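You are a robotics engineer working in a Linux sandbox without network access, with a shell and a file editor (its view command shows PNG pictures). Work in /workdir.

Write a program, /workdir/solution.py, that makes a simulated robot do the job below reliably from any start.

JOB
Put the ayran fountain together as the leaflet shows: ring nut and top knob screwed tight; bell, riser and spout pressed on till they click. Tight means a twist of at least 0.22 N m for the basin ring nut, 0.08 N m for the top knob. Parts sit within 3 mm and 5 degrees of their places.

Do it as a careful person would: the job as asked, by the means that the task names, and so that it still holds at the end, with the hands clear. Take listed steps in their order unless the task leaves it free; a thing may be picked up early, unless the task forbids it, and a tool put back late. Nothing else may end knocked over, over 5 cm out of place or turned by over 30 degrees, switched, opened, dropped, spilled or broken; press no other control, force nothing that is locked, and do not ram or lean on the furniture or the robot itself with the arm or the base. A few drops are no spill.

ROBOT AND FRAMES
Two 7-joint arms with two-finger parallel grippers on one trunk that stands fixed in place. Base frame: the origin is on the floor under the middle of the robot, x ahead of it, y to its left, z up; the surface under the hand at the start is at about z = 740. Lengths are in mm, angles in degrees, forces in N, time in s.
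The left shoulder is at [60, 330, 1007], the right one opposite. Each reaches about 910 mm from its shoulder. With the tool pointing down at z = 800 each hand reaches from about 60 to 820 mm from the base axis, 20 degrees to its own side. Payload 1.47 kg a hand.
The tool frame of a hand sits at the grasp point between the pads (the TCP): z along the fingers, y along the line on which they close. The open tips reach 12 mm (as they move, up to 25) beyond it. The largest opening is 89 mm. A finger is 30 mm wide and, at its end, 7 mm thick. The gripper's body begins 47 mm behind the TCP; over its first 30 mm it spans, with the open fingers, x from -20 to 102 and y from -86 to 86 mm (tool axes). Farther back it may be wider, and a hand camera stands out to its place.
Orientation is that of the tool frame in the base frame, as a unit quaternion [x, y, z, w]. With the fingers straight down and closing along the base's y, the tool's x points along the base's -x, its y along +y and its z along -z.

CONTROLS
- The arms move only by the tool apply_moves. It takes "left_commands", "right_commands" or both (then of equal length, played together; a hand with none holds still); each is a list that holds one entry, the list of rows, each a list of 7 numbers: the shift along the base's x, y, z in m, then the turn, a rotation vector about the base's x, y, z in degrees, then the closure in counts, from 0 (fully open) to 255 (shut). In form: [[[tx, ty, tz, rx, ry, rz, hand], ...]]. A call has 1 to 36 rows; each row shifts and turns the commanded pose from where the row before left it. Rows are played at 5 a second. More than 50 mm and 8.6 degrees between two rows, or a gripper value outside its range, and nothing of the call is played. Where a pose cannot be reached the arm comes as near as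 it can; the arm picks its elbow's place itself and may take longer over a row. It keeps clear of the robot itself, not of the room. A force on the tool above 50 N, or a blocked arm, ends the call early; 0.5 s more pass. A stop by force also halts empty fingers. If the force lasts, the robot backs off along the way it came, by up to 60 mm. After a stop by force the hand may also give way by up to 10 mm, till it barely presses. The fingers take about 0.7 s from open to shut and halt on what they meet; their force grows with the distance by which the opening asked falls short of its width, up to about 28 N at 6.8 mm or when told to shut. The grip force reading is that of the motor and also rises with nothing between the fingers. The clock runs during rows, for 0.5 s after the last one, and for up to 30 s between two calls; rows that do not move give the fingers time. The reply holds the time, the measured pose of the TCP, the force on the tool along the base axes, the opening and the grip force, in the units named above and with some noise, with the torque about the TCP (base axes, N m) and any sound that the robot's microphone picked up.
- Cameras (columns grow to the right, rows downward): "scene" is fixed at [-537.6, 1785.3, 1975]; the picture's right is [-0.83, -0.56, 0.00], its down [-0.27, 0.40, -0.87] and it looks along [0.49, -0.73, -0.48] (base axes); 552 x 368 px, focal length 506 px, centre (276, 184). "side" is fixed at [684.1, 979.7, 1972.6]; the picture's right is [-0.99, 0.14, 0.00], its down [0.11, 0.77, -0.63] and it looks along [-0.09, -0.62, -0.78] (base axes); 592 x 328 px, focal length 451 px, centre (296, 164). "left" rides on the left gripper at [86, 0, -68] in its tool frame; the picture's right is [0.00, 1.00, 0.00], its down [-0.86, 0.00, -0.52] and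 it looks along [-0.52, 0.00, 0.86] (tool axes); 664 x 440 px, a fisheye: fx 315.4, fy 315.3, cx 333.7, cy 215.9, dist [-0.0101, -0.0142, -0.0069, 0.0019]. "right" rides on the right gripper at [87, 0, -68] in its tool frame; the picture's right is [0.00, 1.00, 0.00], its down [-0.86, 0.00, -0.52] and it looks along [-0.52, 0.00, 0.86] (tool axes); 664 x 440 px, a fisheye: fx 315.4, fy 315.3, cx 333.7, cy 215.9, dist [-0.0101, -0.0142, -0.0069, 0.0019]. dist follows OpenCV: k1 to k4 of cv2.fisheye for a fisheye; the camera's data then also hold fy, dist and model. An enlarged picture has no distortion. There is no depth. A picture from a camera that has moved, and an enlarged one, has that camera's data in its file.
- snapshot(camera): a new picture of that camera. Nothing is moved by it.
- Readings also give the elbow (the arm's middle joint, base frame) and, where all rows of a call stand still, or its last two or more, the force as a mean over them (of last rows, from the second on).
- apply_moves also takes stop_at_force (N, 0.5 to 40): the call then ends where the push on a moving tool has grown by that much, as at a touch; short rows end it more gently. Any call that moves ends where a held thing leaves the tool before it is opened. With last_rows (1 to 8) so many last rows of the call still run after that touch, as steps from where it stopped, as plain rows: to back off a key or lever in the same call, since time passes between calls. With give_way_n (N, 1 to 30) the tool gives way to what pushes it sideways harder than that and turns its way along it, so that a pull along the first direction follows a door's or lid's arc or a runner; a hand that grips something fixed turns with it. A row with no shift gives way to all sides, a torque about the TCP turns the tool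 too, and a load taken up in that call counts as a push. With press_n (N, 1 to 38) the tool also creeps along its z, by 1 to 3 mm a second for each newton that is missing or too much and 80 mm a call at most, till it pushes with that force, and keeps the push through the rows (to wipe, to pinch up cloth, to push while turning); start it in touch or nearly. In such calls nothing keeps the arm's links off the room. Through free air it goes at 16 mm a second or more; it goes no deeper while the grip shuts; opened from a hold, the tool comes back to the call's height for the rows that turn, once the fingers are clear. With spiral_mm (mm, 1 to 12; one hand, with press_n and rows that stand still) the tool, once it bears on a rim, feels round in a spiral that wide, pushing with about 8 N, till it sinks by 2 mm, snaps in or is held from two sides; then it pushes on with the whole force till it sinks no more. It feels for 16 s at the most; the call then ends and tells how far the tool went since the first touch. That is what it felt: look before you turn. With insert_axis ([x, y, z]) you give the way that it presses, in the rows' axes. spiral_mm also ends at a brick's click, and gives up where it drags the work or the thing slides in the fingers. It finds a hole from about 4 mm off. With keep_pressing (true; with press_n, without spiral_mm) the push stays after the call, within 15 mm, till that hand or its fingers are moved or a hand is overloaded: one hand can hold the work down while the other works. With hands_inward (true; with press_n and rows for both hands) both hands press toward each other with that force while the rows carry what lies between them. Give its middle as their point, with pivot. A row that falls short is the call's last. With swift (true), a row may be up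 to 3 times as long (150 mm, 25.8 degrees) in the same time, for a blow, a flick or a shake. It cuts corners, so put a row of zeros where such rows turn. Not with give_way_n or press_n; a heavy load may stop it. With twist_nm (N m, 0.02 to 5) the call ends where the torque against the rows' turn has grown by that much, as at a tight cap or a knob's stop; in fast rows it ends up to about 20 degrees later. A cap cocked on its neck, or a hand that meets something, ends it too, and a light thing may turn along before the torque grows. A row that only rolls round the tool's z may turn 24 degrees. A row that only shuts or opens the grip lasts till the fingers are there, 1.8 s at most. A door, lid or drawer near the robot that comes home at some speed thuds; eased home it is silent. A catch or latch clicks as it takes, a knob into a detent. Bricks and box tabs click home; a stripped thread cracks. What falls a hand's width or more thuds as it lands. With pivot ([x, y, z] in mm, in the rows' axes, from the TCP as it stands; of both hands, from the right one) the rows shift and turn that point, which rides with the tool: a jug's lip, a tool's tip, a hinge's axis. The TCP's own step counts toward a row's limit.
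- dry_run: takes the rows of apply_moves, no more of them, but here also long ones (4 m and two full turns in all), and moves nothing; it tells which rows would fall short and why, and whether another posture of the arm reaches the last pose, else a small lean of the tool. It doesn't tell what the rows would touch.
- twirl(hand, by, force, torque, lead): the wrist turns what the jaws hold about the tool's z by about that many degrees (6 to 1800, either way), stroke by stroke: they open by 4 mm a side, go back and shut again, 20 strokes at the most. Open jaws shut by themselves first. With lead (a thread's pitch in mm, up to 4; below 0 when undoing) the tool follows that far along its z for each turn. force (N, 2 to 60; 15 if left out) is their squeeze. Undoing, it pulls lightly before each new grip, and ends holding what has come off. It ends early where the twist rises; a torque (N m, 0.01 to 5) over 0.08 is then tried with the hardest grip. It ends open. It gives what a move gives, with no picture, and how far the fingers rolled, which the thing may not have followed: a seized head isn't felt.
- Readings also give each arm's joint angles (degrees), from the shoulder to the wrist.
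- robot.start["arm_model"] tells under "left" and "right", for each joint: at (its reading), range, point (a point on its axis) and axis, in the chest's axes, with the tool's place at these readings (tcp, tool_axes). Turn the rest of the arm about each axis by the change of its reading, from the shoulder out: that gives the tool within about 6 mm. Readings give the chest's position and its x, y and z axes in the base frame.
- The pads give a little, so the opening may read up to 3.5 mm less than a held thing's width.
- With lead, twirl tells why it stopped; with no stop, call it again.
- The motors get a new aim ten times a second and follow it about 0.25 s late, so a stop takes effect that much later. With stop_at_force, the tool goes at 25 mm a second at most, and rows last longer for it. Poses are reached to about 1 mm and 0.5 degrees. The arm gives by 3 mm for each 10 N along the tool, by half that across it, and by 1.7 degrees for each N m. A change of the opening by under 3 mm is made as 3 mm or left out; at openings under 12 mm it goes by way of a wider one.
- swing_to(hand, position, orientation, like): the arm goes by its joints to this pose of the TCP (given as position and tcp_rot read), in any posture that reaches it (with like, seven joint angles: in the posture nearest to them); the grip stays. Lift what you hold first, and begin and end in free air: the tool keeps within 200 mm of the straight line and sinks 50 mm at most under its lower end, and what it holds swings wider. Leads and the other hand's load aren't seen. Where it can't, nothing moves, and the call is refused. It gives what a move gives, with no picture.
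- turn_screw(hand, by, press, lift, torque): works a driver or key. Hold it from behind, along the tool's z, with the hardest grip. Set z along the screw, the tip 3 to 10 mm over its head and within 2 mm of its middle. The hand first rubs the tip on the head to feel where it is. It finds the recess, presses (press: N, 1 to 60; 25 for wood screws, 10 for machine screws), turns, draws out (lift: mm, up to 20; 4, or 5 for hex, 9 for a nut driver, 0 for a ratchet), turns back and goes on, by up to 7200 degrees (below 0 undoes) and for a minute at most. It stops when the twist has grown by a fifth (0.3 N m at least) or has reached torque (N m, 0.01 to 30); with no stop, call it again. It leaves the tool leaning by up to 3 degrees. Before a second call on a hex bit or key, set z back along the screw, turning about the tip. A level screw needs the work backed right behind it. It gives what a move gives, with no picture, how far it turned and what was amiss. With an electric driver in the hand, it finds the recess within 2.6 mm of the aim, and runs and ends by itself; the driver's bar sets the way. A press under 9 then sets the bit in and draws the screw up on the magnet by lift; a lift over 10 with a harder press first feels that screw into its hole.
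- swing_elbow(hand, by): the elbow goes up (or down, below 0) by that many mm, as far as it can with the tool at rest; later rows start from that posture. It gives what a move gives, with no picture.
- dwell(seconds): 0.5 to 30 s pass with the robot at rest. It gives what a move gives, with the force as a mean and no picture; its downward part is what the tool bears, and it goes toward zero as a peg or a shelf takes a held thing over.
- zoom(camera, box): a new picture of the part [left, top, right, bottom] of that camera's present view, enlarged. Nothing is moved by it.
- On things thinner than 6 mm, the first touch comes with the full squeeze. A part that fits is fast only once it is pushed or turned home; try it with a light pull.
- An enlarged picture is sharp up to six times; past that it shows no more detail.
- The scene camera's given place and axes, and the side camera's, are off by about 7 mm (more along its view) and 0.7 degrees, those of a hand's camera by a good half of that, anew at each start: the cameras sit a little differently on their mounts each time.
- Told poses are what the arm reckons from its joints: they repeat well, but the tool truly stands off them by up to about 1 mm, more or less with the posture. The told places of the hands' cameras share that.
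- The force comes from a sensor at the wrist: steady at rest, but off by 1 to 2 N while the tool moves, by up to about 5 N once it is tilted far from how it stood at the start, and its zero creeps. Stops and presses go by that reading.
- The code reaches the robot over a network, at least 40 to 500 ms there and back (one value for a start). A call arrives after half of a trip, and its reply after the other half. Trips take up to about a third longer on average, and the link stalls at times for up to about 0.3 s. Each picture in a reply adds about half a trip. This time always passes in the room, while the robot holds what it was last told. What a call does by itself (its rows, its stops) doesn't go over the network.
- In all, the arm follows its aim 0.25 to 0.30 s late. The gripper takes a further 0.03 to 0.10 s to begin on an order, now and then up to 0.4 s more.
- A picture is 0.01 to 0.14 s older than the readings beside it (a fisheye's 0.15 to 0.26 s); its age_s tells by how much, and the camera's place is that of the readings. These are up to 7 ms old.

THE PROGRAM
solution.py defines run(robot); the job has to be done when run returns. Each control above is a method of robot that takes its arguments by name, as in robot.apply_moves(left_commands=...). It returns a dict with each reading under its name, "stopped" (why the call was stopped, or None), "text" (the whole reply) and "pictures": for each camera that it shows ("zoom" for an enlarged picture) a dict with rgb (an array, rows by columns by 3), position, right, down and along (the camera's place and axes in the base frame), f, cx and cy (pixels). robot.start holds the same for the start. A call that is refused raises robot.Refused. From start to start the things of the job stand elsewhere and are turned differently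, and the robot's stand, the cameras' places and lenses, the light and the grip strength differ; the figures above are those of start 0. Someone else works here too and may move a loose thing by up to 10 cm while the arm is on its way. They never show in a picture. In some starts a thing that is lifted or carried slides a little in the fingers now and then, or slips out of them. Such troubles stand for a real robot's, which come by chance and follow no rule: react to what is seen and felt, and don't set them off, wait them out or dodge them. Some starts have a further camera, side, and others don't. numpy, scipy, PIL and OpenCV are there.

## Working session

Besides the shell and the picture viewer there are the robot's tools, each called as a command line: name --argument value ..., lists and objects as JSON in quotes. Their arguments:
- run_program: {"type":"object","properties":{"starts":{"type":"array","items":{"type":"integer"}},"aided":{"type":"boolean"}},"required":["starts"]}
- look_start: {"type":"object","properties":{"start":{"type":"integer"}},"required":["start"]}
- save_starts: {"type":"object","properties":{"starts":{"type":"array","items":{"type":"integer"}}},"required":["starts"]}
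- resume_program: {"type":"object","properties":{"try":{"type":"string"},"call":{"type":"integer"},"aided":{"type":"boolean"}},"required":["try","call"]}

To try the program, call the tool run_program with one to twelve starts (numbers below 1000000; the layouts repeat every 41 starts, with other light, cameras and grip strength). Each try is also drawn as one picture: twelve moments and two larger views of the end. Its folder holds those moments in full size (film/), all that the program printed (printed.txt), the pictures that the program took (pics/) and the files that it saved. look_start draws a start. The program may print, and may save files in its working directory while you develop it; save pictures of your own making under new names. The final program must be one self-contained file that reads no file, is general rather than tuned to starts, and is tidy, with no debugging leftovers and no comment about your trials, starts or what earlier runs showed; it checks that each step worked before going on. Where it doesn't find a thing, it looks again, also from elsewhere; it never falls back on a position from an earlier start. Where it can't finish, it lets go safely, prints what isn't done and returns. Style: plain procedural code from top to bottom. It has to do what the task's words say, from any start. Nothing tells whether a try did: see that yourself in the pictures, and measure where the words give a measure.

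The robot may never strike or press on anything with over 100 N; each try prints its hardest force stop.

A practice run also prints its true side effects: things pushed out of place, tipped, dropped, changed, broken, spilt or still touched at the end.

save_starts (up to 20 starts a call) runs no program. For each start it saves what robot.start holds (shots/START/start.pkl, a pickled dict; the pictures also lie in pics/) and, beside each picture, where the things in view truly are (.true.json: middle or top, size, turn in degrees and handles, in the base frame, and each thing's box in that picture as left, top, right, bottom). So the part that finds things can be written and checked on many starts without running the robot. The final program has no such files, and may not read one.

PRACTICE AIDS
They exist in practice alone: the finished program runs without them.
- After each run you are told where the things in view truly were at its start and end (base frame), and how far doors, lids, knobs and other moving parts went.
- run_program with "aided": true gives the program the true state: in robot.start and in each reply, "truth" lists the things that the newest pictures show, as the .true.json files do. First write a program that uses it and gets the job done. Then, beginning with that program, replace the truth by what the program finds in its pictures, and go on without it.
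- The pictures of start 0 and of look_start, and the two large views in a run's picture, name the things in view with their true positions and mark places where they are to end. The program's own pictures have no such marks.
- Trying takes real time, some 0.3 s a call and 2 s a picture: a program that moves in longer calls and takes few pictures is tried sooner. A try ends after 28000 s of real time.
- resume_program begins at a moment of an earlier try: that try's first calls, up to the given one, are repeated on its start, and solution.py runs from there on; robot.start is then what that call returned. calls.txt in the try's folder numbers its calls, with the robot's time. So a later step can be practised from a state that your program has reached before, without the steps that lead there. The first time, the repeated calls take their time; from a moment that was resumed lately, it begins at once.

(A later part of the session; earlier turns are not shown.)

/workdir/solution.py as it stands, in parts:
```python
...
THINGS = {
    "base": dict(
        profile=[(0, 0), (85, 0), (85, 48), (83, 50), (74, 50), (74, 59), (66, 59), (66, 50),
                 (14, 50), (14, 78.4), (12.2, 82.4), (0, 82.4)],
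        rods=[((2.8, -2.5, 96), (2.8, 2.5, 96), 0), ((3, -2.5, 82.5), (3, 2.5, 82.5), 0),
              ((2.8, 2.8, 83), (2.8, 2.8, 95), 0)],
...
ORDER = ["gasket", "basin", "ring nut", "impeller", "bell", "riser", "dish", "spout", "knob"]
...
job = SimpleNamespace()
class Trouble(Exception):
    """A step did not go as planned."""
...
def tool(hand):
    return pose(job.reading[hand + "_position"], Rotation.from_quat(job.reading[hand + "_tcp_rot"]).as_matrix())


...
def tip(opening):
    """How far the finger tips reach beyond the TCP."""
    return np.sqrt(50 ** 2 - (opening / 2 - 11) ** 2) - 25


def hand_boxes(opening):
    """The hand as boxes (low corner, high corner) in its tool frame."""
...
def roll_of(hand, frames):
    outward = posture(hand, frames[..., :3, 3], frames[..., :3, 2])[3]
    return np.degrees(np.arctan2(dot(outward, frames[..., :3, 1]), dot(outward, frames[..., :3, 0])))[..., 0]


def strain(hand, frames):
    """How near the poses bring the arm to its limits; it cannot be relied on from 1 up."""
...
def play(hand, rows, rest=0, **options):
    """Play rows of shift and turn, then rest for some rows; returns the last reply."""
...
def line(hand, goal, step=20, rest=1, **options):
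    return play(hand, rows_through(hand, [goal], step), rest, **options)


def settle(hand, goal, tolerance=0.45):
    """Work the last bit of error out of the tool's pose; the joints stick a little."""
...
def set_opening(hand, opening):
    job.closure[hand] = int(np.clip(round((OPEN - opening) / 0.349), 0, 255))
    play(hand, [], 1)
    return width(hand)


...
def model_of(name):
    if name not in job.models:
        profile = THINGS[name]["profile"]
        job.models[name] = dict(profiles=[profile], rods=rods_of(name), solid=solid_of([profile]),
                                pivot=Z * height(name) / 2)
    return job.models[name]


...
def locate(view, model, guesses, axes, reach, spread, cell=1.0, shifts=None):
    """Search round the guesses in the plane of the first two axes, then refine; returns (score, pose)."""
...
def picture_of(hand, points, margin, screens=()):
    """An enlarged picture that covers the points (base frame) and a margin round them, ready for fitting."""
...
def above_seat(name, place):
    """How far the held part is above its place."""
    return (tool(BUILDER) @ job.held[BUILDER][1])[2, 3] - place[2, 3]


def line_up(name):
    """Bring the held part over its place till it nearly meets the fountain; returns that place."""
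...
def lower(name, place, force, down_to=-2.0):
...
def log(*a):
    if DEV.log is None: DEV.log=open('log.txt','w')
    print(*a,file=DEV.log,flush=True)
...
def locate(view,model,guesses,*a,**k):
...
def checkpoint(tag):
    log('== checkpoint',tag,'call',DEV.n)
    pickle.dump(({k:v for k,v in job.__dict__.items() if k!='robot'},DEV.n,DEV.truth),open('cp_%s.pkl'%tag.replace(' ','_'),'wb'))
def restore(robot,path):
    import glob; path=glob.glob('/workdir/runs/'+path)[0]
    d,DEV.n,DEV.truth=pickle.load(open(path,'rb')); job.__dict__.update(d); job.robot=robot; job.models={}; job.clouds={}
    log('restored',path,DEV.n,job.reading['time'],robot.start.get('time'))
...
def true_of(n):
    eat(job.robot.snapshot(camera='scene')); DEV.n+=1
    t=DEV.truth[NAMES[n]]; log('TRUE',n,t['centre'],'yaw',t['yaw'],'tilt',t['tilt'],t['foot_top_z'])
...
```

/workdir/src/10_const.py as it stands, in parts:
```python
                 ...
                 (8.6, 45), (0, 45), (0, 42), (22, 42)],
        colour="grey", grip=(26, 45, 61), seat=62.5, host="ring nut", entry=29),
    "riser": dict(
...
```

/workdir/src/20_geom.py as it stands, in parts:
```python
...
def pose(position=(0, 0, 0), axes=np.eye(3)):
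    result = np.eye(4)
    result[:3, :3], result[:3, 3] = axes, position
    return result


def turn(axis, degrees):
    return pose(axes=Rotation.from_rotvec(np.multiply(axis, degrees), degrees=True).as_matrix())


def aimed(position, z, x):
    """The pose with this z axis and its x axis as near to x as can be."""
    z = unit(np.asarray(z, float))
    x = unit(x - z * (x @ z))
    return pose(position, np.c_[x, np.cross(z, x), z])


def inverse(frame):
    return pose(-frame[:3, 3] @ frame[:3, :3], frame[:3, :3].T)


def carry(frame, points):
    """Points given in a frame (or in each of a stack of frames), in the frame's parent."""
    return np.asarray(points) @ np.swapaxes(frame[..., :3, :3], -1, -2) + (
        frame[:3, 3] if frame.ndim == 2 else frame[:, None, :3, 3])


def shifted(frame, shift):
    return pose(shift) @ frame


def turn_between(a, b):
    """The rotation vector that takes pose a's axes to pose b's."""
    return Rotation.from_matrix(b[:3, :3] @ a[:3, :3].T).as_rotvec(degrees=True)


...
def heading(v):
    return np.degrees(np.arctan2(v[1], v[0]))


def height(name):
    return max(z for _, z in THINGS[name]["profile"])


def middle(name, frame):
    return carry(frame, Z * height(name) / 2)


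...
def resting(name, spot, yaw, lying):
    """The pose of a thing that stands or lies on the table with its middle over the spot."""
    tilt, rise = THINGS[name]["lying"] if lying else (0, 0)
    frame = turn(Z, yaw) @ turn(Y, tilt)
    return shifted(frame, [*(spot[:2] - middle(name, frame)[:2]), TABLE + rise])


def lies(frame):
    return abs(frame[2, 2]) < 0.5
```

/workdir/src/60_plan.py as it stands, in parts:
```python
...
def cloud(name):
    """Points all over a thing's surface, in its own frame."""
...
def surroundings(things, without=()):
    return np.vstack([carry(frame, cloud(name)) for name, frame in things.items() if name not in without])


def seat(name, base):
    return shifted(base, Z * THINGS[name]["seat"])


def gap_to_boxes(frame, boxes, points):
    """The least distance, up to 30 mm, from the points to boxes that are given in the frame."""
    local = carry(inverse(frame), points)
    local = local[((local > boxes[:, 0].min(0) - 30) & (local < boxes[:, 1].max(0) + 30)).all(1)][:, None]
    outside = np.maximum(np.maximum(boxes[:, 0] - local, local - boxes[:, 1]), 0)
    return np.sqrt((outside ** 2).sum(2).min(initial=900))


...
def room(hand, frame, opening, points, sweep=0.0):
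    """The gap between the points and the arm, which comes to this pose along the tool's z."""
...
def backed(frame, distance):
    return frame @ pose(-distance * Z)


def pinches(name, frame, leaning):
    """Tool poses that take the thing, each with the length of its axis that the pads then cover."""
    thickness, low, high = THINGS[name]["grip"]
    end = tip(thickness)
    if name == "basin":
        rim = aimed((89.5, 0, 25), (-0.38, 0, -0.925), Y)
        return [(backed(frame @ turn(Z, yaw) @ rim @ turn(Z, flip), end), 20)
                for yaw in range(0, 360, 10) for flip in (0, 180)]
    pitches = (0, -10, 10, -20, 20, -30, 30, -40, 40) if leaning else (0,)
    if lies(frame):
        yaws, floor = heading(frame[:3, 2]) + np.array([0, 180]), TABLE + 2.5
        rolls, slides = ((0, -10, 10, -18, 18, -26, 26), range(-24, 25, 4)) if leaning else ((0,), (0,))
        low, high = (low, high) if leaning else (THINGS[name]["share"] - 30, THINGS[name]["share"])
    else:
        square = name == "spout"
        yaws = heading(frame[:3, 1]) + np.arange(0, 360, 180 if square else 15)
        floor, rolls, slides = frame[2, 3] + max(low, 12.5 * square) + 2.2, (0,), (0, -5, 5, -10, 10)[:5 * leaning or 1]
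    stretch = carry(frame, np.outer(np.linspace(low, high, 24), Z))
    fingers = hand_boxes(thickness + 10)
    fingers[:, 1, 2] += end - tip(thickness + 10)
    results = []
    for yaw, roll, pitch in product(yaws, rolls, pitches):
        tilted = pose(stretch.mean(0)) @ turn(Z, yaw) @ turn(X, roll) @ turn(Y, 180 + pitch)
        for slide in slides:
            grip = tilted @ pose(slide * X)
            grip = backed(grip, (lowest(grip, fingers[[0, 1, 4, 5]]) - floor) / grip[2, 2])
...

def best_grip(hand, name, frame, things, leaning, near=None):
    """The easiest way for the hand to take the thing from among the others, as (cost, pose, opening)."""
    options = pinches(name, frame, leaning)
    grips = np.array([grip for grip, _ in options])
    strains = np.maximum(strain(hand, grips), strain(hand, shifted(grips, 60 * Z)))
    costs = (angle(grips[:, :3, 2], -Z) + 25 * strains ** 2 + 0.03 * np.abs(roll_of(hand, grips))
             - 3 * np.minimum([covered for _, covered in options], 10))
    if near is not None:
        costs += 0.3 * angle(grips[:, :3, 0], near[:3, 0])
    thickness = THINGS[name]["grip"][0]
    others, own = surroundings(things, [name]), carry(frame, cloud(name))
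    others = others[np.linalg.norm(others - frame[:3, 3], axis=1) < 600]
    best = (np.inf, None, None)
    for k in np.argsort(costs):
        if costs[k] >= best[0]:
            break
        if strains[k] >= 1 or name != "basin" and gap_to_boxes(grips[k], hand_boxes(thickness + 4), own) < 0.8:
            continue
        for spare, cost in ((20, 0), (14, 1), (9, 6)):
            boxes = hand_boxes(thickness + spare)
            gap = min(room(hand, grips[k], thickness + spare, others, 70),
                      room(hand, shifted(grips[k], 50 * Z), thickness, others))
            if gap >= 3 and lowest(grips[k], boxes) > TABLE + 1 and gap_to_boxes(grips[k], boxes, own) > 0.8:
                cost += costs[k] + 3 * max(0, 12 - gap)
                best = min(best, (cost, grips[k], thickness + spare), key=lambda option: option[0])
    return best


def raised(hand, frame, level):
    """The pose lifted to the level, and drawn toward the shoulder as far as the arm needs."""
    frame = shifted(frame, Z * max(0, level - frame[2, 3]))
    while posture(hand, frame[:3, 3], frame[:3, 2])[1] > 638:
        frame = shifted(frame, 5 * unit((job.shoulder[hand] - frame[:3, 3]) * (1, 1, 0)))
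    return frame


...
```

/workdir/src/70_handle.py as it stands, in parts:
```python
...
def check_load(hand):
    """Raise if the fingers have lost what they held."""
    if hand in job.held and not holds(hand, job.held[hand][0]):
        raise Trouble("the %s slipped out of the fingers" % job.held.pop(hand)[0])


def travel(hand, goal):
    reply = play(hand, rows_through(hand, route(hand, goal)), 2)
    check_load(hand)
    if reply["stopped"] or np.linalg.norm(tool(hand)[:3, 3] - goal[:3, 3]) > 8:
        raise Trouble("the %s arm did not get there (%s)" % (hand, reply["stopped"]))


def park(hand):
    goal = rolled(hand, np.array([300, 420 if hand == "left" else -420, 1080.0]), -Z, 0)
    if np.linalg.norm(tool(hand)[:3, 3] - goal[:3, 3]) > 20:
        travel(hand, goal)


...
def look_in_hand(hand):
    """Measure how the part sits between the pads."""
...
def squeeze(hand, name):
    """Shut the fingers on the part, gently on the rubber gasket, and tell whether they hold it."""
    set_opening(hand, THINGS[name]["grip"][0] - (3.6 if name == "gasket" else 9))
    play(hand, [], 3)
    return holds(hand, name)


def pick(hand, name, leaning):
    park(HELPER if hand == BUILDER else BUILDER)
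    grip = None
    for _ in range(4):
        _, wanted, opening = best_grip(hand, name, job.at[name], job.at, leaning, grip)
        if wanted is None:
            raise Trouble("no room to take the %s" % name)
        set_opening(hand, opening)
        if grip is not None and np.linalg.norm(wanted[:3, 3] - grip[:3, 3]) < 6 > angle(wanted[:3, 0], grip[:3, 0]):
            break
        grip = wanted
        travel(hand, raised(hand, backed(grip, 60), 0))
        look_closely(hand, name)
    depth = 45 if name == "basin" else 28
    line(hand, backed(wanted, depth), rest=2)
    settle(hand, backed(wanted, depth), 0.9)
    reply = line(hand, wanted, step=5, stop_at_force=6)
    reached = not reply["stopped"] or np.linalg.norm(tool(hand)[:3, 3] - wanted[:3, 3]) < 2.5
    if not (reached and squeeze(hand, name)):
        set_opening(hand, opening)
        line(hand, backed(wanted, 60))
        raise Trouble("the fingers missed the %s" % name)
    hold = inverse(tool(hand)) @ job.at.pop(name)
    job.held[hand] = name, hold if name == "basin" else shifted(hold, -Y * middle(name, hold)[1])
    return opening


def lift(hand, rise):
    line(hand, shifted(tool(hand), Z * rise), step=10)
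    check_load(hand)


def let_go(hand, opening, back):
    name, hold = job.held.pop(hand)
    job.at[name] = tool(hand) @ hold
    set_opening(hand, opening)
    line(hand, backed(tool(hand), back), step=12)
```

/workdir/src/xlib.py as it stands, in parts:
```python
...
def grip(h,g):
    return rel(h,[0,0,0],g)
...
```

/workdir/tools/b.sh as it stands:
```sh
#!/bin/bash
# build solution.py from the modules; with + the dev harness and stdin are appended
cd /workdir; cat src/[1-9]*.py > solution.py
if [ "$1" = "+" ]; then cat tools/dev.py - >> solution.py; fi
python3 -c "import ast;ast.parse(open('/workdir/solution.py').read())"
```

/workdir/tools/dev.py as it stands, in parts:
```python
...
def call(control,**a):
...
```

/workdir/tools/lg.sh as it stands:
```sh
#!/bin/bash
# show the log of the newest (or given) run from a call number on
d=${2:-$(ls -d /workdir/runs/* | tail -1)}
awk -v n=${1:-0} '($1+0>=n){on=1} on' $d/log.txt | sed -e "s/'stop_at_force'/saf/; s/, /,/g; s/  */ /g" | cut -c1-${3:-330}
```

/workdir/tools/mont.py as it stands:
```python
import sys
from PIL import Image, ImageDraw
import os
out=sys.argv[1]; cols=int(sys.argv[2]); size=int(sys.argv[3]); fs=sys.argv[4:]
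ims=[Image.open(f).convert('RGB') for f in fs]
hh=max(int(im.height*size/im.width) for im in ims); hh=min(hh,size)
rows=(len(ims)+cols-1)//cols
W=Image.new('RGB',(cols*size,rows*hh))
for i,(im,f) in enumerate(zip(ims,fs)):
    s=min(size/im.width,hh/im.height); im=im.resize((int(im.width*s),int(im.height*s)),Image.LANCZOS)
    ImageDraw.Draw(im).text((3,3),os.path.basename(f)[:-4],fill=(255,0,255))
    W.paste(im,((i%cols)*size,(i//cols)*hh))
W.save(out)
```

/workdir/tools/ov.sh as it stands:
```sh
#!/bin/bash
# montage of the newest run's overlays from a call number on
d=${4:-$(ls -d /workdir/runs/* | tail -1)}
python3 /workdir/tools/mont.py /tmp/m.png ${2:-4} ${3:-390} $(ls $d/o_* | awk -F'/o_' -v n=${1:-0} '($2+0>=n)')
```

```bash
cd /workdir
python3 - <<'E'
p='src/60_plan.py'; s=open(p).read()
s=s.replace('''        square = name == "spout"
        yaws = heading(frame[:3, 1]) + np.arange(0, 360, 180 if square else 15)
        floor, rolls, slides = frame[2, 3] + max(low, 12.5 * square) + 2.2, (0,), (0, -5, 5, -10, 10)[:5 * leaning or 1]
''','''        yaws, floor = heading(frame[:3, 1]) + np.arange(0, 360, 180 if name == "spout" else 15), frame[2, 3] + reach_to(name)
        rolls, slides = (0,), (0, -5, 5, -10, 10) if leaning else (0,)
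''')
s=s.replace('''def pinches(''','''def reach_to(name):
    """The height on a part down to which the tips go when they take it from its top."""
    return max(THINGS[name]["grip"][1], THINGS[name].get("share", 0)) + 2.2


def pinches(''')
s=s.replace("def best_grip(hand, name, frame, things, leaning, near=None):","def best_grip(hand, name, frame, others, leaning, near=None):")
s=s.replace("from among the others, as","from among the other points, as")
s=s.replace("    others, own = surroundings(things, [name]), carry(frame, cloud(name))\n","    own = carry(frame, cloud(name))\n")
s=s.replace('''def raised(''','''def taker(frame):
    return HELPER if lies(frame) else BUILDER


def at_turn_of(name):
    """All that will be in the way when it is this part's turn, or till then."""
    things = {**job.at, **{earlier: seat(earlier, job.site) for earlier in ["base"] + ORDER[:ORDER.index(name)]}}
    track = [carry(frame, cloud("base")) for frame in np.linspace(job.at["base"], job.site, 4)]
    return np.vstack([surroundings(things, [name]), *track[:3 * (apart(job.at["base"], job.site) > 10)]])


def is_handy(name, frame):
    """Whether a part that rests like this can be taken for mounting when its turn comes."""
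    others = at_turn_of(name)
    free = cKDTree(others).query(carry(frame, cloud(name)))[0].min() > 3
    return free and best_grip(taker(frame), name, frame, others, False)[1] is not None


def free_spot(hand, name, rest, opening):
    """Where the hand should set down the part, which it took from the pose rest."""
    points = np.vstack([surroundings(job.at), at_turn_of(name)])
    spots = np.array(list(product(range(340, 701, 20), range(-380, 441, 20))), float)
    centre = middle(name, rest) * (1, 1, 0)
    margin = cKDTree(points[:, :2]).query(spots)[0] - np.linalg.norm((carry(rest, cloud(name)) - centre)[:, :2], axis=1).max()
    spots, margin = spots[margin > 12], margin[margin > 12]
    frames = np.array([pose((*spot, 0)) @ turn(Z, yaw) @ pose(-centre) @ rest
                       for spot in spots for yaw in range(0, 360, 30)])
    grips = frames @ inverse(job.held[hand][1])
    strains = np.maximum(strain(hand, grips), strain(hand, shifted(grips, 50 * Z)))
    for next_hand in (taker(rest), hand):
        distance = np.linalg.norm(spots - job.shoulder[next_hand][:2], axis=1)
        costs = 40 * strains ** 2 + 0.03 * np.abs(roll_of(hand, grips)) + np.repeat(
            0.06 * np.linalg.norm(spots - centre[:2], axis=1) + 0.6 * np.maximum(0, 60 - margin)
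            + 0.4 * np.maximum(0, np.abs(distance - 480) - 130), 12)
        for k in np.argsort(costs + 1e3 * (strains >= 0.9))[:150]:
            if strains[k] < 0.9 and room(hand, grips[k], opening, points, 70) > 8 and (
                    is_handy(name, frames[k]) if next_hand == taker(rest)
                    else best_grip(hand, name, frames[k], points, False)[1] is not None):
                return frames[k]
    return rest


def raised(''')
open(p,'w').write(s)
p='src/20_geom.py'; s=open(p).read()
s=s.replace('''def turn_between(''','''def apart(a, b):
    return np.linalg.norm(a[:3, 3] - b[:3, 3])


def turn_between(''')
open(p,'w').write(s)
p='src/70_handle.py'; s=open(p).read()
s=s.replace("job.at[name], job.at, leaning, grip)","job.at[name], surroundings(job.at, [name]), leaning, grip)")
s=s.replace("np.linalg.norm(tool(hand)[:3, 3] - goal[:3, 3])","apart(tool(hand), goal)").replace("np.linalg.norm(wanted[:3, 3] - grip[:3, 3])","apart(wanted, grip)").replace("np.linalg.norm(tool(hand)[:3, 3] - wanted[:3, 3])","apart(tool(hand), wanted)")
s=s.rstrip('\n')+'''


def set_down(hand, spot, opening):
    name = job.held[hand][0]
    travel(hand, shifted(spot, 40 * Z) @ inverse(job.held[hand][1]))
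    look_in_hand(hand)
    goal = spot @ inverse(job.held[hand][1])
    line(hand, shifted(goal, 25 * Z), step=10, rest=0)
    line(hand, shifted(goal, -2 * Z), step=3, stop_at_force=7 if name == "basin" else 3)
    if tool(hand)[2, 3] > goal[2, 3] + 5:
        lift(hand, 50)
        raise Trouble("something lies where the %s was to go" % name)
    let_go(hand, opening, 60)
    job.at[name] = spot


def relocate(name):
    """Bring a part that is too far off or hemmed in to where it can be taken for mounting."""
    rest, others = job.at[name], surroundings(job.at, [name])
    hand = min((BUILDER, HELPER),
               key=lambda hand: best_grip(hand, name, rest, others, True)[0] + 20 * (hand != taker(rest)))
    opening = pick(hand, name, True)
    rest = tool(hand) @ job.held[hand][1]
    lift(hand, 45)
    set_down(hand, free_spot(hand, name, rest, opening), opening)


def end_on(name, frame):
    """The builder's pose for taking the part from its top, the camera facing ahead."""
    across = frame[:3, 1] * np.sign(frame[0, 1]) if name == "spout" else X
    return aimed(carry(frame, Z * (reach_to(name) + tip(THINGS[name]["grip"][0]))), -frame[:3, 2], across)


def meeting_pose(name):
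    """Where the helper holds the part out: low down, clear of everything and not over the basin."""
    hold, points = job.held[HELPER][1], surroundings(job.at)
    costs = {}
    for spot in product((340, 400, 460, 520), range(-180, 181, 60), (850, 900, 960, 1020)):
        giving = aimed(spot, (0, 1, -1), np.sign(hold[0, 2]) * (Y + Z))
        taking = end_on(name, giving @ hold)
        limits = max(strain(hand, backed(frame, back))
                     for hand, frame in ((HELPER, giving), (BUILDER, taking)) for back in (0, 80))
        gap = min(room(HELPER, giving, 50, points, 70), room(BUILDER, taking, 50, points, 90))
        over_basin = np.linalg.norm(spot[:2] - job.at["base"][:2, 3]) < 150
        costs[spot] = 100 * limits ** 2 + 10 * max(0, 25 - gap) + 0.2 * spot[2] + 40 * over_basin
    return aimed(min(costs, key=costs.get), (0, 1, -1), np.sign(hold[0, 2]) * (Y + Z))


def hand_over(name):
    """Pass the part from the helper, which holds it from the side, to the builder."""
    opening = THINGS[name]["grip"][0] + 16
    travel(HELPER, meeting_pose(name))
    look_in_hand(HELPER)
    frame = tool(HELPER) @ job.held[HELPER][1]
    set_opening(BUILDER, opening)
    travel(BUILDER, backed(end_on(name, frame), height(name) - reach_to(name) + 35))
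    check_load(HELPER)
    view = picture_of(BUILDER, carry(frame, cloud(name)), 10)
    score, frame = locate(view, model_of(name), [frame], view["axes"], 7, (2, 2, 1, 1.5, 1.5, 1.5), 0.7)
    if score < 0.3:
        raise Trouble("the %s is not where the helper should hold it" % name)
    goal = end_on(name, frame)
    line(BUILDER, backed(goal, height(name) - reach_to(name) + 8), rest=2)
    line(BUILDER, backed(goal, 6), step=5, rest=2, stop_at_force=5)
    settle(BUILDER, backed(goal, 6), 0.7)
    line(BUILDER, goal, step=3, rest=2, stop_at_force=4)
    if apart(tool(BUILDER), goal) > 3 or not squeeze(BUILDER, name):
        set_opening(BUILDER, opening)
        line(BUILDER, backed(goal, 90))
        raise Trouble("the builder missed the %s" % name)
    hold = inverse(tool(BUILDER)) @ frame
    job.held = {BUILDER: (name, shifted(hold, -Y * middle(name, hold)[1]))}
    set_opening(HELPER, THINGS[name]["grip"][0] + 11)
    line(HELPER, backed(tool(HELPER), 70), step=12)
    check_load(BUILDER)
    park(HELPER)
    return opening


def fetch(name):
    """Get the part into the builder's fingers, along the tool's axis; returns the opening that frees it."""
    for _ in range(2):
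        if not is_handy(name, job.at[name]):
            relocate(name)
    hand = taker(job.at[name])
    opening = pick(hand, name, False)
    lift(hand, 45)
    return opening if hand == BUILDER else hand_over(name)


'''
open(p,'w').write(s)
E
tools/b.sh + <<'E'
def run(robot):
    restore(robot,'018*/cp_impeller.pkl'); job.site=job.at['base']
    for name in ORDER[3:5]:
        checkpoint(name)
        op=fetch(name); true_of(name)
        place=line_up(name)
        log('above',lower(name,place,8)); true_of(name)
        checkpoint(name+'_on')
        if name=='bell': break
        let_go(BUILDER,op,60); job.built.append(name); true_of(name)
    r=play(BUILDER,[],10,press_n=15); log('above',above_seat(name,place)); true_of(name)
    r=play(BUILDER,[],10,press_n=25); log('above',above_seat(name,place)); true_of(name)
E
cat > /tmp/t3.py <<'E'
import sys; sys.path.insert(0,'/workdir')
from solution import *
job.clouds={}
def pts(F,op):
    P=[]
    for lo,hi in hand_boxes(op):
        P.append(np.stack(np.meshgrid(*[np.linspace(a,b,int((b-a)/3)+2) for a,b in zip(lo,hi)]),-1).reshape(-1,3))
    return carry(F,np.vstack(P))
for n in('riser','spout','knob'):
    f=resting(n,np.array([500.,0]),0,True); th=THINGS[n]['grip'][0]
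    for g,c in pinches(n,f,False):
        hold=inverse(g)@f; G=aimed((430,0,900),(0,1,-1),np.sign(hold[0,2])*(Y+Z)); B=end_on(n,G@hold)
        print(n,np.sign(hold[0,2]),[round(gap_to_boxes(B,hand_boxes(ob),pts(G,oa)),1) for ob,oa in((th+16,th),(th,th),(th,th+11))],'own',round(gap_to_boxes(B,hand_boxes(th+16),carry(G@hold,cloud(n))),1),round(gap_to_boxes(G,hand_boxes(th+11),carry(G@hold,cloud(n))),1))
E
python3 /tmp/t3.py; grep -c . runs/018_start17/calls.txt; tail -2 runs/018_start17/calls.txt
```

```text
riser -1.0 [np.float64(8.8), np.float64(7.7), np.float64(7.7)] own 2.9 2.3
riser 1.0 [np.float64(8.8), np.float64(7.7), np.float64(7.7)] own 2.9 2.3
spout -1.0 [np.float64(3.3), np.float64(2.2), np.float64(5.0)] own 8.0 5.5
spout 1.0 [np.float64(3.3), np.float64(2.2), np.float64(5.0)] own 8.0 5.5
knob -1.0 [np.float64(2.9), np.float64(2.2), np.float64(2.9)] own 8.4 5.9
knob 1.0 [np.float64(2.9), np.float64(2.2), np.float64(2.9)] own 8.4 5.9
75
74 274.1 s apply_moves
75 276.1 s apply_moves
```

resume_program --try "018_start17" --call 75 --aided true

```text
start 17: the program ran to its end; ended at 369 s after 61 calls; force stops 0; side effects: af bell is still touched; picture: runs/019_start17/film.png
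truly, at the start (base frame, mm): fountain base middle [586.0, 87.0, 788.0], turned 4.0 degrees; basin gasket middle [370.0, 210.0, 744.0], turned 40.0 degrees; copper basin middle [705.0, 463.0, 770.0], turned 84.0 degrees; pump impeller middle [672.0, 218.0, 749.0], turned 66.0 degrees; foam dish middle [726.0, -220.0, 756.0], turned -28.0 degrees; basin ring nut middle [376.0, 350.0, 748.0], turned 160.0 degrees; pump bell middle [553.0, -66.0, 770.0], turned -89.0 degrees; riser tube middle [559.0, -167.0, 753.0], turned -62.0 degrees; twin spout middle [447.0, -119.0, 754.0], turned -63.0 degrees; top knob middle [428.0, 121.0, 751.0], turned -144.0 degrees; tube stand middle [655.0, -75.0, 751.0], turned -90.0 degrees
truly, at the end (base frame, mm): fountain base middle [586.0, 87.0, 788.0], turned 4.0 degrees; basin gasket middle [586.0, 87.0, 794.0], turned 93.0 degrees; copper basin middle [587.0, 88.0, 829.0], turned 48.0 degrees; pump impeller middle [586.0, 87.0, 831.0], turned 93.0 degrees; foam dish middle [726.0, -220.0, 756.0], turned -28.0 degrees; basin ring nut middle [586.0, 87.0, 810.0], turned 117.0 degrees; pump bell middle [588.0, 86.0, 834.0], turned -26.0 degrees; riser tube middle [559.0, -167.0, 753.0], turned -62.0 degrees; twin spout middle [447.0, -119.0, 754.0], turned -63.0 degrees; top knob middle [428.0, 121.0, 751.0], turned -144.0 degrees; tube stand middle [655.0, -75.0, 751.0], turned -90.0 degrees; leaflet middle [872.0, 110.0, 873.0], turned -83.0 degrees
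```

```bash
cd /workdir && tools/lg.sh 0 "" 500 | grep -E "FIT|TRUE|above|saf|twirl|==|stopped|press|restor"; tools/ov.sh 0 4 390
```

```text
restored /workdir/runs/018_start17/cp_impeller.pkl 75 276.1 276.1
== checkpoint impeller call 75
78 FIT look_closely ['impeller'] 0.81 at [671.6 217.3 740. ] moved [-0.4 -0.7 0. ] [-0. -0. -0.7]
81 t288 apply l {saf: 6} 7 [681.4,217.9,776.1] F [0.0,0.1,-0.1] T [-0.01,0.01,0.01] w 36.8 g 0.1 | 
86 FIT look_in_hand ['impeller'] 0.72 at [660.3 260.6 780.1] moved [ 0.1 -0.1 -0.4] [ 0. 0.3 -0.4]
88 t298 apply l {saf: 3} 10 [670.0,260.9,775.9] F [-0.1,0.2,0.4] T [-0.01,0.01,0.01] w 16.4 g 21.1 | stopped in row 10 (left hand): TOUCH
93 FIT look_closely ['impeller'] 0.79 at [660.2 260.3 740. ] moved [ 0.2 0.3 -0. ] [-0. -0. -0.2]
96 t308 apply l {saf: 6} 7 [659.9,260.3,775.7] F [-0.1,0.1,-0.1] T [-0.01,0.0,0.01] w 37.7 g 0.0 | 
TRUE impeller [660.0,261.0,793.0] yaw 65.0 tilt 0 [784.0,802.0]
102 FIT look_in_hand ['impeller'] 0.77 at [562. 78.9 874.1] moved [ 0. -0.1 -0.3] [0.1 0.2 0.1]
103 FIT look_at_host ['base'] 0.76 at [586.5 86.6 740.1] moved [ 0.5 -0.4 0.1] [-0. -0. -0.7]
105 t322 apply l {saf: 5} 7 [586.0,86.7,875.4] F [-0.1,0.1,-0.1] T [-0.01,0.0,0.0] w 16.4 g 17.6 | 
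106 t325 apply l {saf: 8} 9 [586.2,86.6,858.0] F [-1.9,0.8,3.7] T [0.02,0.01,0.01] w 16.4 g 17.3 | 
above -0.03208139714615754
TRUE impeller [562.0,80.0,883.0] yaw 94.0 tilt 0 [874.0,892.0]
== checkpoint impeller_on call 107
TRUE impeller [586.0,87.0,831.0] yaw 93.0 tilt 0 [822.0,840.0]
== checkpoint bell call 110
113 FIT look_closely ['bell'] 0.77 at [553.4 -66.6 740.7] moved [ 0.4 -0.6 0.7] [-0. -0. 0.]
116 t340 apply l {saf: 6} 7 [553.6,-66.4,812.5] F [0.0,0.1,-0.1] T [0.0,0.02,0.0] w 46.3 g 0.2 | 
TRUE bell [554.0,-66.0,815.0] yaw -89.0 tilt 0 [784.0,846.0]
122 FIT look_in_hand ['bell'] 0.85 at [562.8 99.3 870.5] moved [-0.2 -0.3 -0.7] [0.3 0.2 0. ]
123 FIT look_at_host ['ring nut'] 0.34 at [587.6 86.5 807.1] moved [1.1 0.2 0.1] [-0. 0. 0.1]
125 t354 apply l {saf: 5} 6 [588.3,85.5,908.3] F [-0.2,0.1,-0.6] T [-0.02,0.0,0.01] w 26.0 g 27.5 | 
131 t363 apply l {saf: 8} 14 [587.6,85.8,876.7] F [-0.7,0.4,0.9] T [0.02,0.02,0.0] w 26.0 g 27.7 | stopped in row 14 (left hand): TOUCH
above 2.078234976710746
TRUE bell [587.0,87.0,834.0] yaw -26.0 tilt 1 [803.0,865.0]
== checkpoint bell_on call 132
133 t366 apply l {'press_n': 15} 10 [589.1,85.4,875.8] F [-4.4,2.2,14.4] T [0.08,0.15,0.0] w 26.0 g 27.4 | 
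above 1.1785952302145688
TRUE bell [588.0,87.0,834.0] yaw -26.0 tilt 3 [802.0,866.0]
135 t369 apply l {'press_n': 25} 10 [589.5,85.2,875.5] F [-9.4,5.7,25.3] T [0.13,0.25,-0.03] w 26.0 g 27.4 | 
above 0.8802775888598262
TRUE bell [588.0,86.0,834.0] yaw -26.0 tilt 4 [802.0,866.0]
```

View /tmp/m.png

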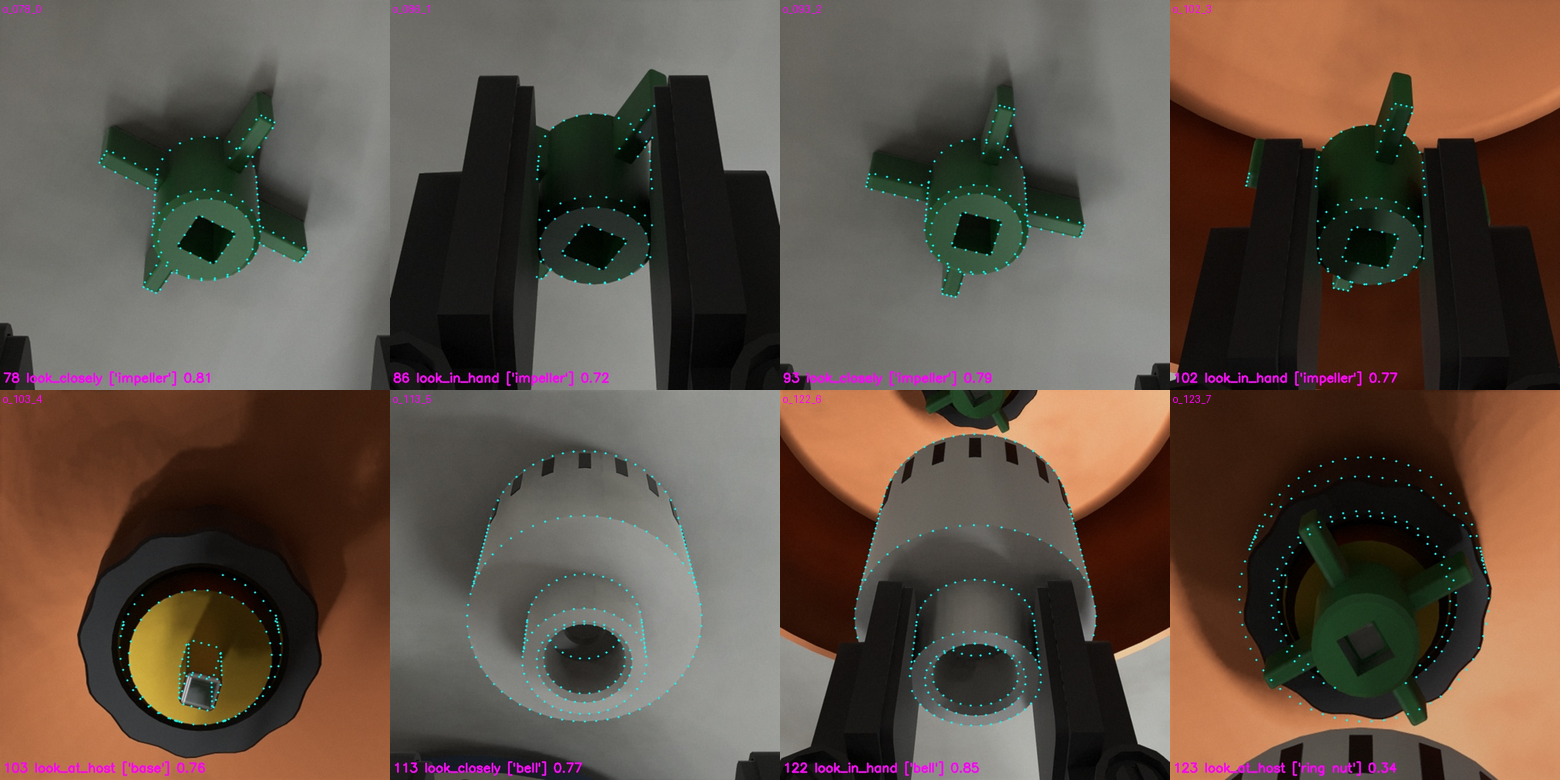

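```bash
cd /workdir && sed -i 's/seat=62.5, host="ring nut", entry=29/seat=62.5, host="impeller", entry=38/' src/10_const.py && tools/b.sh + <<'E'
def run(robot):
    restore(robot,'019*/cp_bell.pkl'); job.at['ring nut']=seat('ring nut',job.at['base'])
    name='bell'
    op=fetch(name)
    place=line_up(name)
    log('above',lower(name,place,8)); true_of(name)
    checkpoint(name+'_on')
    for n in (10,16,22,28,34):
        r=play(BUILDER,[],8,press_n=n,give_way_n=1.5); log('above',above_seat(name,place),turn_between(place,tool(BUILDER)@job.held[BUILDER][1]).round(1)); true_of(name)
        if 'click' in r['text']: break
    let_go(BUILDER,op,60); job.built.append(name); job.at[name]=place; true_of(name)
    for name in ORDER[5:6]:
        checkpoint(name)
        op=fetch(name); true_of(name)
        place=line_up(name)
        log('above',lower(name,place,8)); true_of(name)
        checkpoint(name+'_on')
        for n in (10,16,22,28,34):
            r=play(BUILDER,[],8,press_n=n,give_way_n=1.5); log('above',above_seat(name,place),turn_between(place,tool(BUILDER)@job.held[BUILDER][1]).round(1)); true_of(name)
            if 'click' in r['text']: break
        let_go(BUILDER,op,80); job.built.append(name); job.at[name]=place; true_of(name)
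    checkpoint('dish')
E
```

```text
(no output)
```

resume_program --try "019_start17" --call 110 --aided true

```text
start 17: the program crashed; ended at 388 s after 37 calls; force stops 0; side effects: none; picture: runs/020_start17/film.png
truly, at the start (base frame, mm): fountain base middle [586.0, 87.0, 788.0], turned 4.0 degrees; basin gasket middle [370.0, 210.0, 744.0], turned 40.0 degrees; copper basin middle [705.0, 463.0, 770.0], turned 84.0 degrees; pump impeller middle [672.0, 218.0, 749.0], turned 66.0 degrees; foam dish middle [726.0, -220.0, 756.0], turned -28.0 degrees; basin ring nut middle [376.0, 350.0, 748.0], turned 160.0 degrees; pump bell middle [553.0, -66.0, 770.0], turned -89.0 degrees; riser tube middle [559.0, -167.0, 753.0], turned -62.0 degrees; twin spout middle [447.0, -119.0, 754.0], turned -63.0 degrees; top knob middle [428.0, 121.0, 751.0], turned -144.0 degrees; tube stand middle [655.0, -75.0, 751.0], turned -90.0 degrees
truly, at the end (base frame, mm): fountain base middle [586.0, 87.0, 788.0], turned 4.0 degrees; copper basin middle [587.0, 88.0, 829.0], turned 48.0 degrees; foam dish middle [726.0, -220.0, 756.0], turned -28.0 degrees; basin ring nut middle [586.0, 87.0, 810.0], turned 117.0 degrees; pump bell middle [586.0, 87.0, 833.0], turned -26.0 degrees; riser tube middle [559.0, -167.0, 753.0], turned -62.0 degrees; twin spout middle [447.0, -119.0, 754.0], turned -63.0 degrees; top knob middle [428.0, 121.0, 751.0], turned -144.0 degrees; tube stand middle [655.0, -75.0, 751.0], turned -90.0 degrees; leaflet middle [872.0, 110.0, 873.0], turned -83.0 degrees
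Traceback (most recent call last):
  File "solution.py", line 1117, in run
    op=fetch(name); true_of(name)
  File "solution.py", line 966, in fetch
    opening = pick(hand, name, False)
  File "solution.py", line 856, in pick
    look_closely(hand, name)
    ~~~~~~~~~~~~^^^^^^^^^^^^
  File "solution.py", line 812, in look_closely
    raise Trouble("the %s is not where it was" % name)
<run_path>.Trouble: the riser is not where it was
```

```bash
cd /workdir && tools/lg.sh 0 "" 500 | grep -E "FIT|TRUE|above|saf|twirl|==|stopped|press|restor"; tools/ov.sh 123 4 390
```

```text
restored /workdir/runs/019_start17/cp_bell.pkl 110 328.1 328.1
113 FIT look_closely ['bell'] 0.74 at [553.4 -66.6 740.6] moved [ 0.4 -0.6 0.6] [-0. -0. 0.]
116 t340 apply l {saf: 6} 7 [553.5,-67.0,813.1] F [-0.1,0.2,-0.1] T [-0.02,0.0,0.0] w 46.3 g 0.1 | 
121 FIT look_in_hand ['bell'] 0.84 at [563.9 98.1 879.7] moved [ 0.3 -0.5 -0.8] [ 0.5 0.3 -0. ]
122 FIT look_at_host ['impeller'] 0.80 at [586.6 87. 822.3] moved [ 0.4 0.4 -0.2] [ 0. -0. -0.3]
124 t354 apply l {saf: 5} 7 [586.8,86.3,916.7] F [-0.1,0.0,-0.4] T [0.0,0.01,0.0] w 26.0 g 27.1 | 
129 t363 apply l {saf: 8} 17 [587.2,86.7,876.5] F [-1.5,0.8,4.6] T [0.06,0.04,0.0] w 26.0 g 27.2 | 
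above 1.7499721311498888
TRUE bell [587.0,87.0,834.0] yaw -26.0 tilt 0 [803.0,865.0]
== checkpoint bell_on call 130
131 t365 apply l {'press_n': 10,'give_way_n': 1.5} 8 [587.1,86.9,876.3] F [-1.9,0.6,9.3] T [0.1,0.04,0.0] w 26.0 g 27.3 | 
above 1.548823034202428 [-0.3 -0.1 0.2]
TRUE bell [587.0,87.0,834.0] yaw -26.0 tilt 0 [803.0,865.0]
133 t367 apply l {'press_n': 16,'give_way_n': 1.5} 8 [587.1,86.7,876.1] F [-1.3,1.0,15.4] T [0.08,0.01,0.0] w 26.0 g 27.4 | 
above 1.3517093930472583 [-0.5 -0.7 0.2]
TRUE bell [587.0,87.0,834.0] yaw -26.0 tilt 0 [803.0,865.0]
135 t370 apply l {'press_n': 22,'give_way_n': 1.5} 8 [586.2,87.0,874.9] F [-1.8,1.3,20.8] T [0.07,0.04,0.0] w 26.0 g 27.7 | heard: snap
above 0.15460267409150674 [-0.5 -0.9 0.2]
TRUE bell [586.0,87.0,833.0] yaw -26.0 tilt 0 [802.0,864.0]
137 t372 apply l {'press_n': 28,'give_way_n': 1.5} 8 [586.1,87.0,873.9] F [-0.7,0.1,27.7] T [0.2,0.08,0.02] w 26.0 g 27.4 | 
above -0.8368156533506408 [-0.5 -1.4 0.1]
TRUE bell [586.0,87.0,833.0] yaw -26.0 tilt 0 [802.0,864.0]
139 t374 apply l {'press_n': 34,'give_way_n': 1.5} 8 [586.0,87.0,873.8] F [0.3,0.5,33.9] T [0.28,0.11,0.02] w 26.0 g 28.0 | 
above -0.9268861858028004 [-0.6 -1.7 0.3]
TRUE bell [586.0,87.0,833.0] yaw -26.0 tilt 0 [802.0,864.0]
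TRUE bell [586.0,87.0,833.0] yaw -26.0 tilt 0 [802.0,863.0]
== checkpoint riser call 143
147 FIT look_closely ['riser'] 0.19 at [ 539.1 -196.6 758.4] moved [ 1.6 10.8 0.2] [ 0. -0. 0.2]
```

View /tmp/m.png

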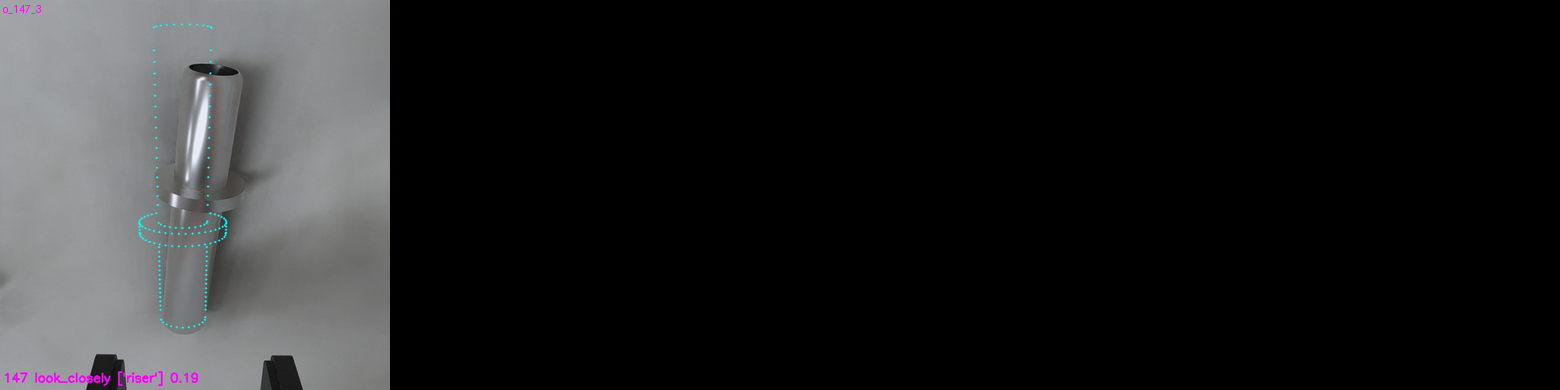

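```bash
cd /workdir
cat > /tmp/r2.py <<'E'
def run(robot):
    restore(robot,'020*/cp_riser.pkl'); job.at['riser']=resting('riser',np.array([559.,-167]),-121,True)
    for name in ORDER[5:]:
        checkpoint(name)
        op=fetch(name); true_of(name)
        place=line_up(name)
        log('above',lower(name,place,6)); true_of(name)
        checkpoint(name+'_on')
        if name in('riser','spout'):
          for n in (10,16,22,28,34):
            r=play(BUILDER,[],8,press_n=n,give_way_n=1.5); log('above',above_seat(name,place),turn_between(place,tool(BUILDER)@job.held[BUILDER][1]).round(1)); true_of(name)
            if 'snap' in r['text']: break
        if name=='knob':
          for i in range(4):
            r=call('twirl',hand=BUILDER,by=1500,force=15,torque=0.12,lead=1)
            log('above',above_seat(name,place)); true_of(name); true_of('spout')
            if 'twist' in r['text']: break
        let_go(BUILDER,op,70); job.built.append(name); job.at[name]=place; true_of(name)
    park(BUILDER)
E
tools/b.sh + < /tmp/r2.py
```

```text
(no output)
```

resume_program --try "020_start17" --call 143 --aided true

```text
start 17: the program ran to its end; ended at 729 s after 195 calls; force stops 0; side effects: none; picture: runs/021_start17/film.png
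truly, at the start (base frame, mm): fountain base middle [586.0, 87.0, 788.0], turned 4.0 degrees; basin gasket middle [370.0, 210.0, 744.0], turned 40.0 degrees; copper basin middle [705.0, 463.0, 770.0], turned 84.0 degrees; pump impeller middle [672.0, 218.0, 749.0], turned 66.0 degrees; foam dish middle [726.0, -220.0, 756.0], turned -28.0 degrees; basin ring nut middle [376.0, 350.0, 748.0], turned 160.0 degrees; pump bell middle [553.0, -66.0, 770.0], turned -89.0 degrees; riser tube middle [559.0, -167.0, 753.0], turned -62.0 degrees; twin spout middle [447.0, -119.0, 754.0], turned -63.0 degrees; top knob middle [428.0, 121.0, 751.0], turned -144.0 degrees; tube stand middle [655.0, -75.0, 751.0], turned -90.0 degrees
truly, at the end (base frame, mm): fountain base middle [586.0, 87.0, 788.0], turned 4.0 degrees; copper basin middle [587.0, 88.0, 829.0], turned 48.0 degrees; pump impeller middle [586.0, 87.0, 831.0], turned 93.0 degrees; foam dish middle [587.0, 87.0, 901.0], turned 51.0 degrees; basin ring nut middle [586.0, 87.0, 810.0], turned 117.0 degrees; pump bell middle [586.0, 87.0, 834.0], turned -24.0 degrees; riser tube middle [586.0, 87.0, 895.0], turned -125.0 degrees; twin spout middle [586.0, 87.0, 945.0], turned -174.0 degrees; top knob middle [609.0, 97.0, 899.0], turned -155.0 degrees
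```

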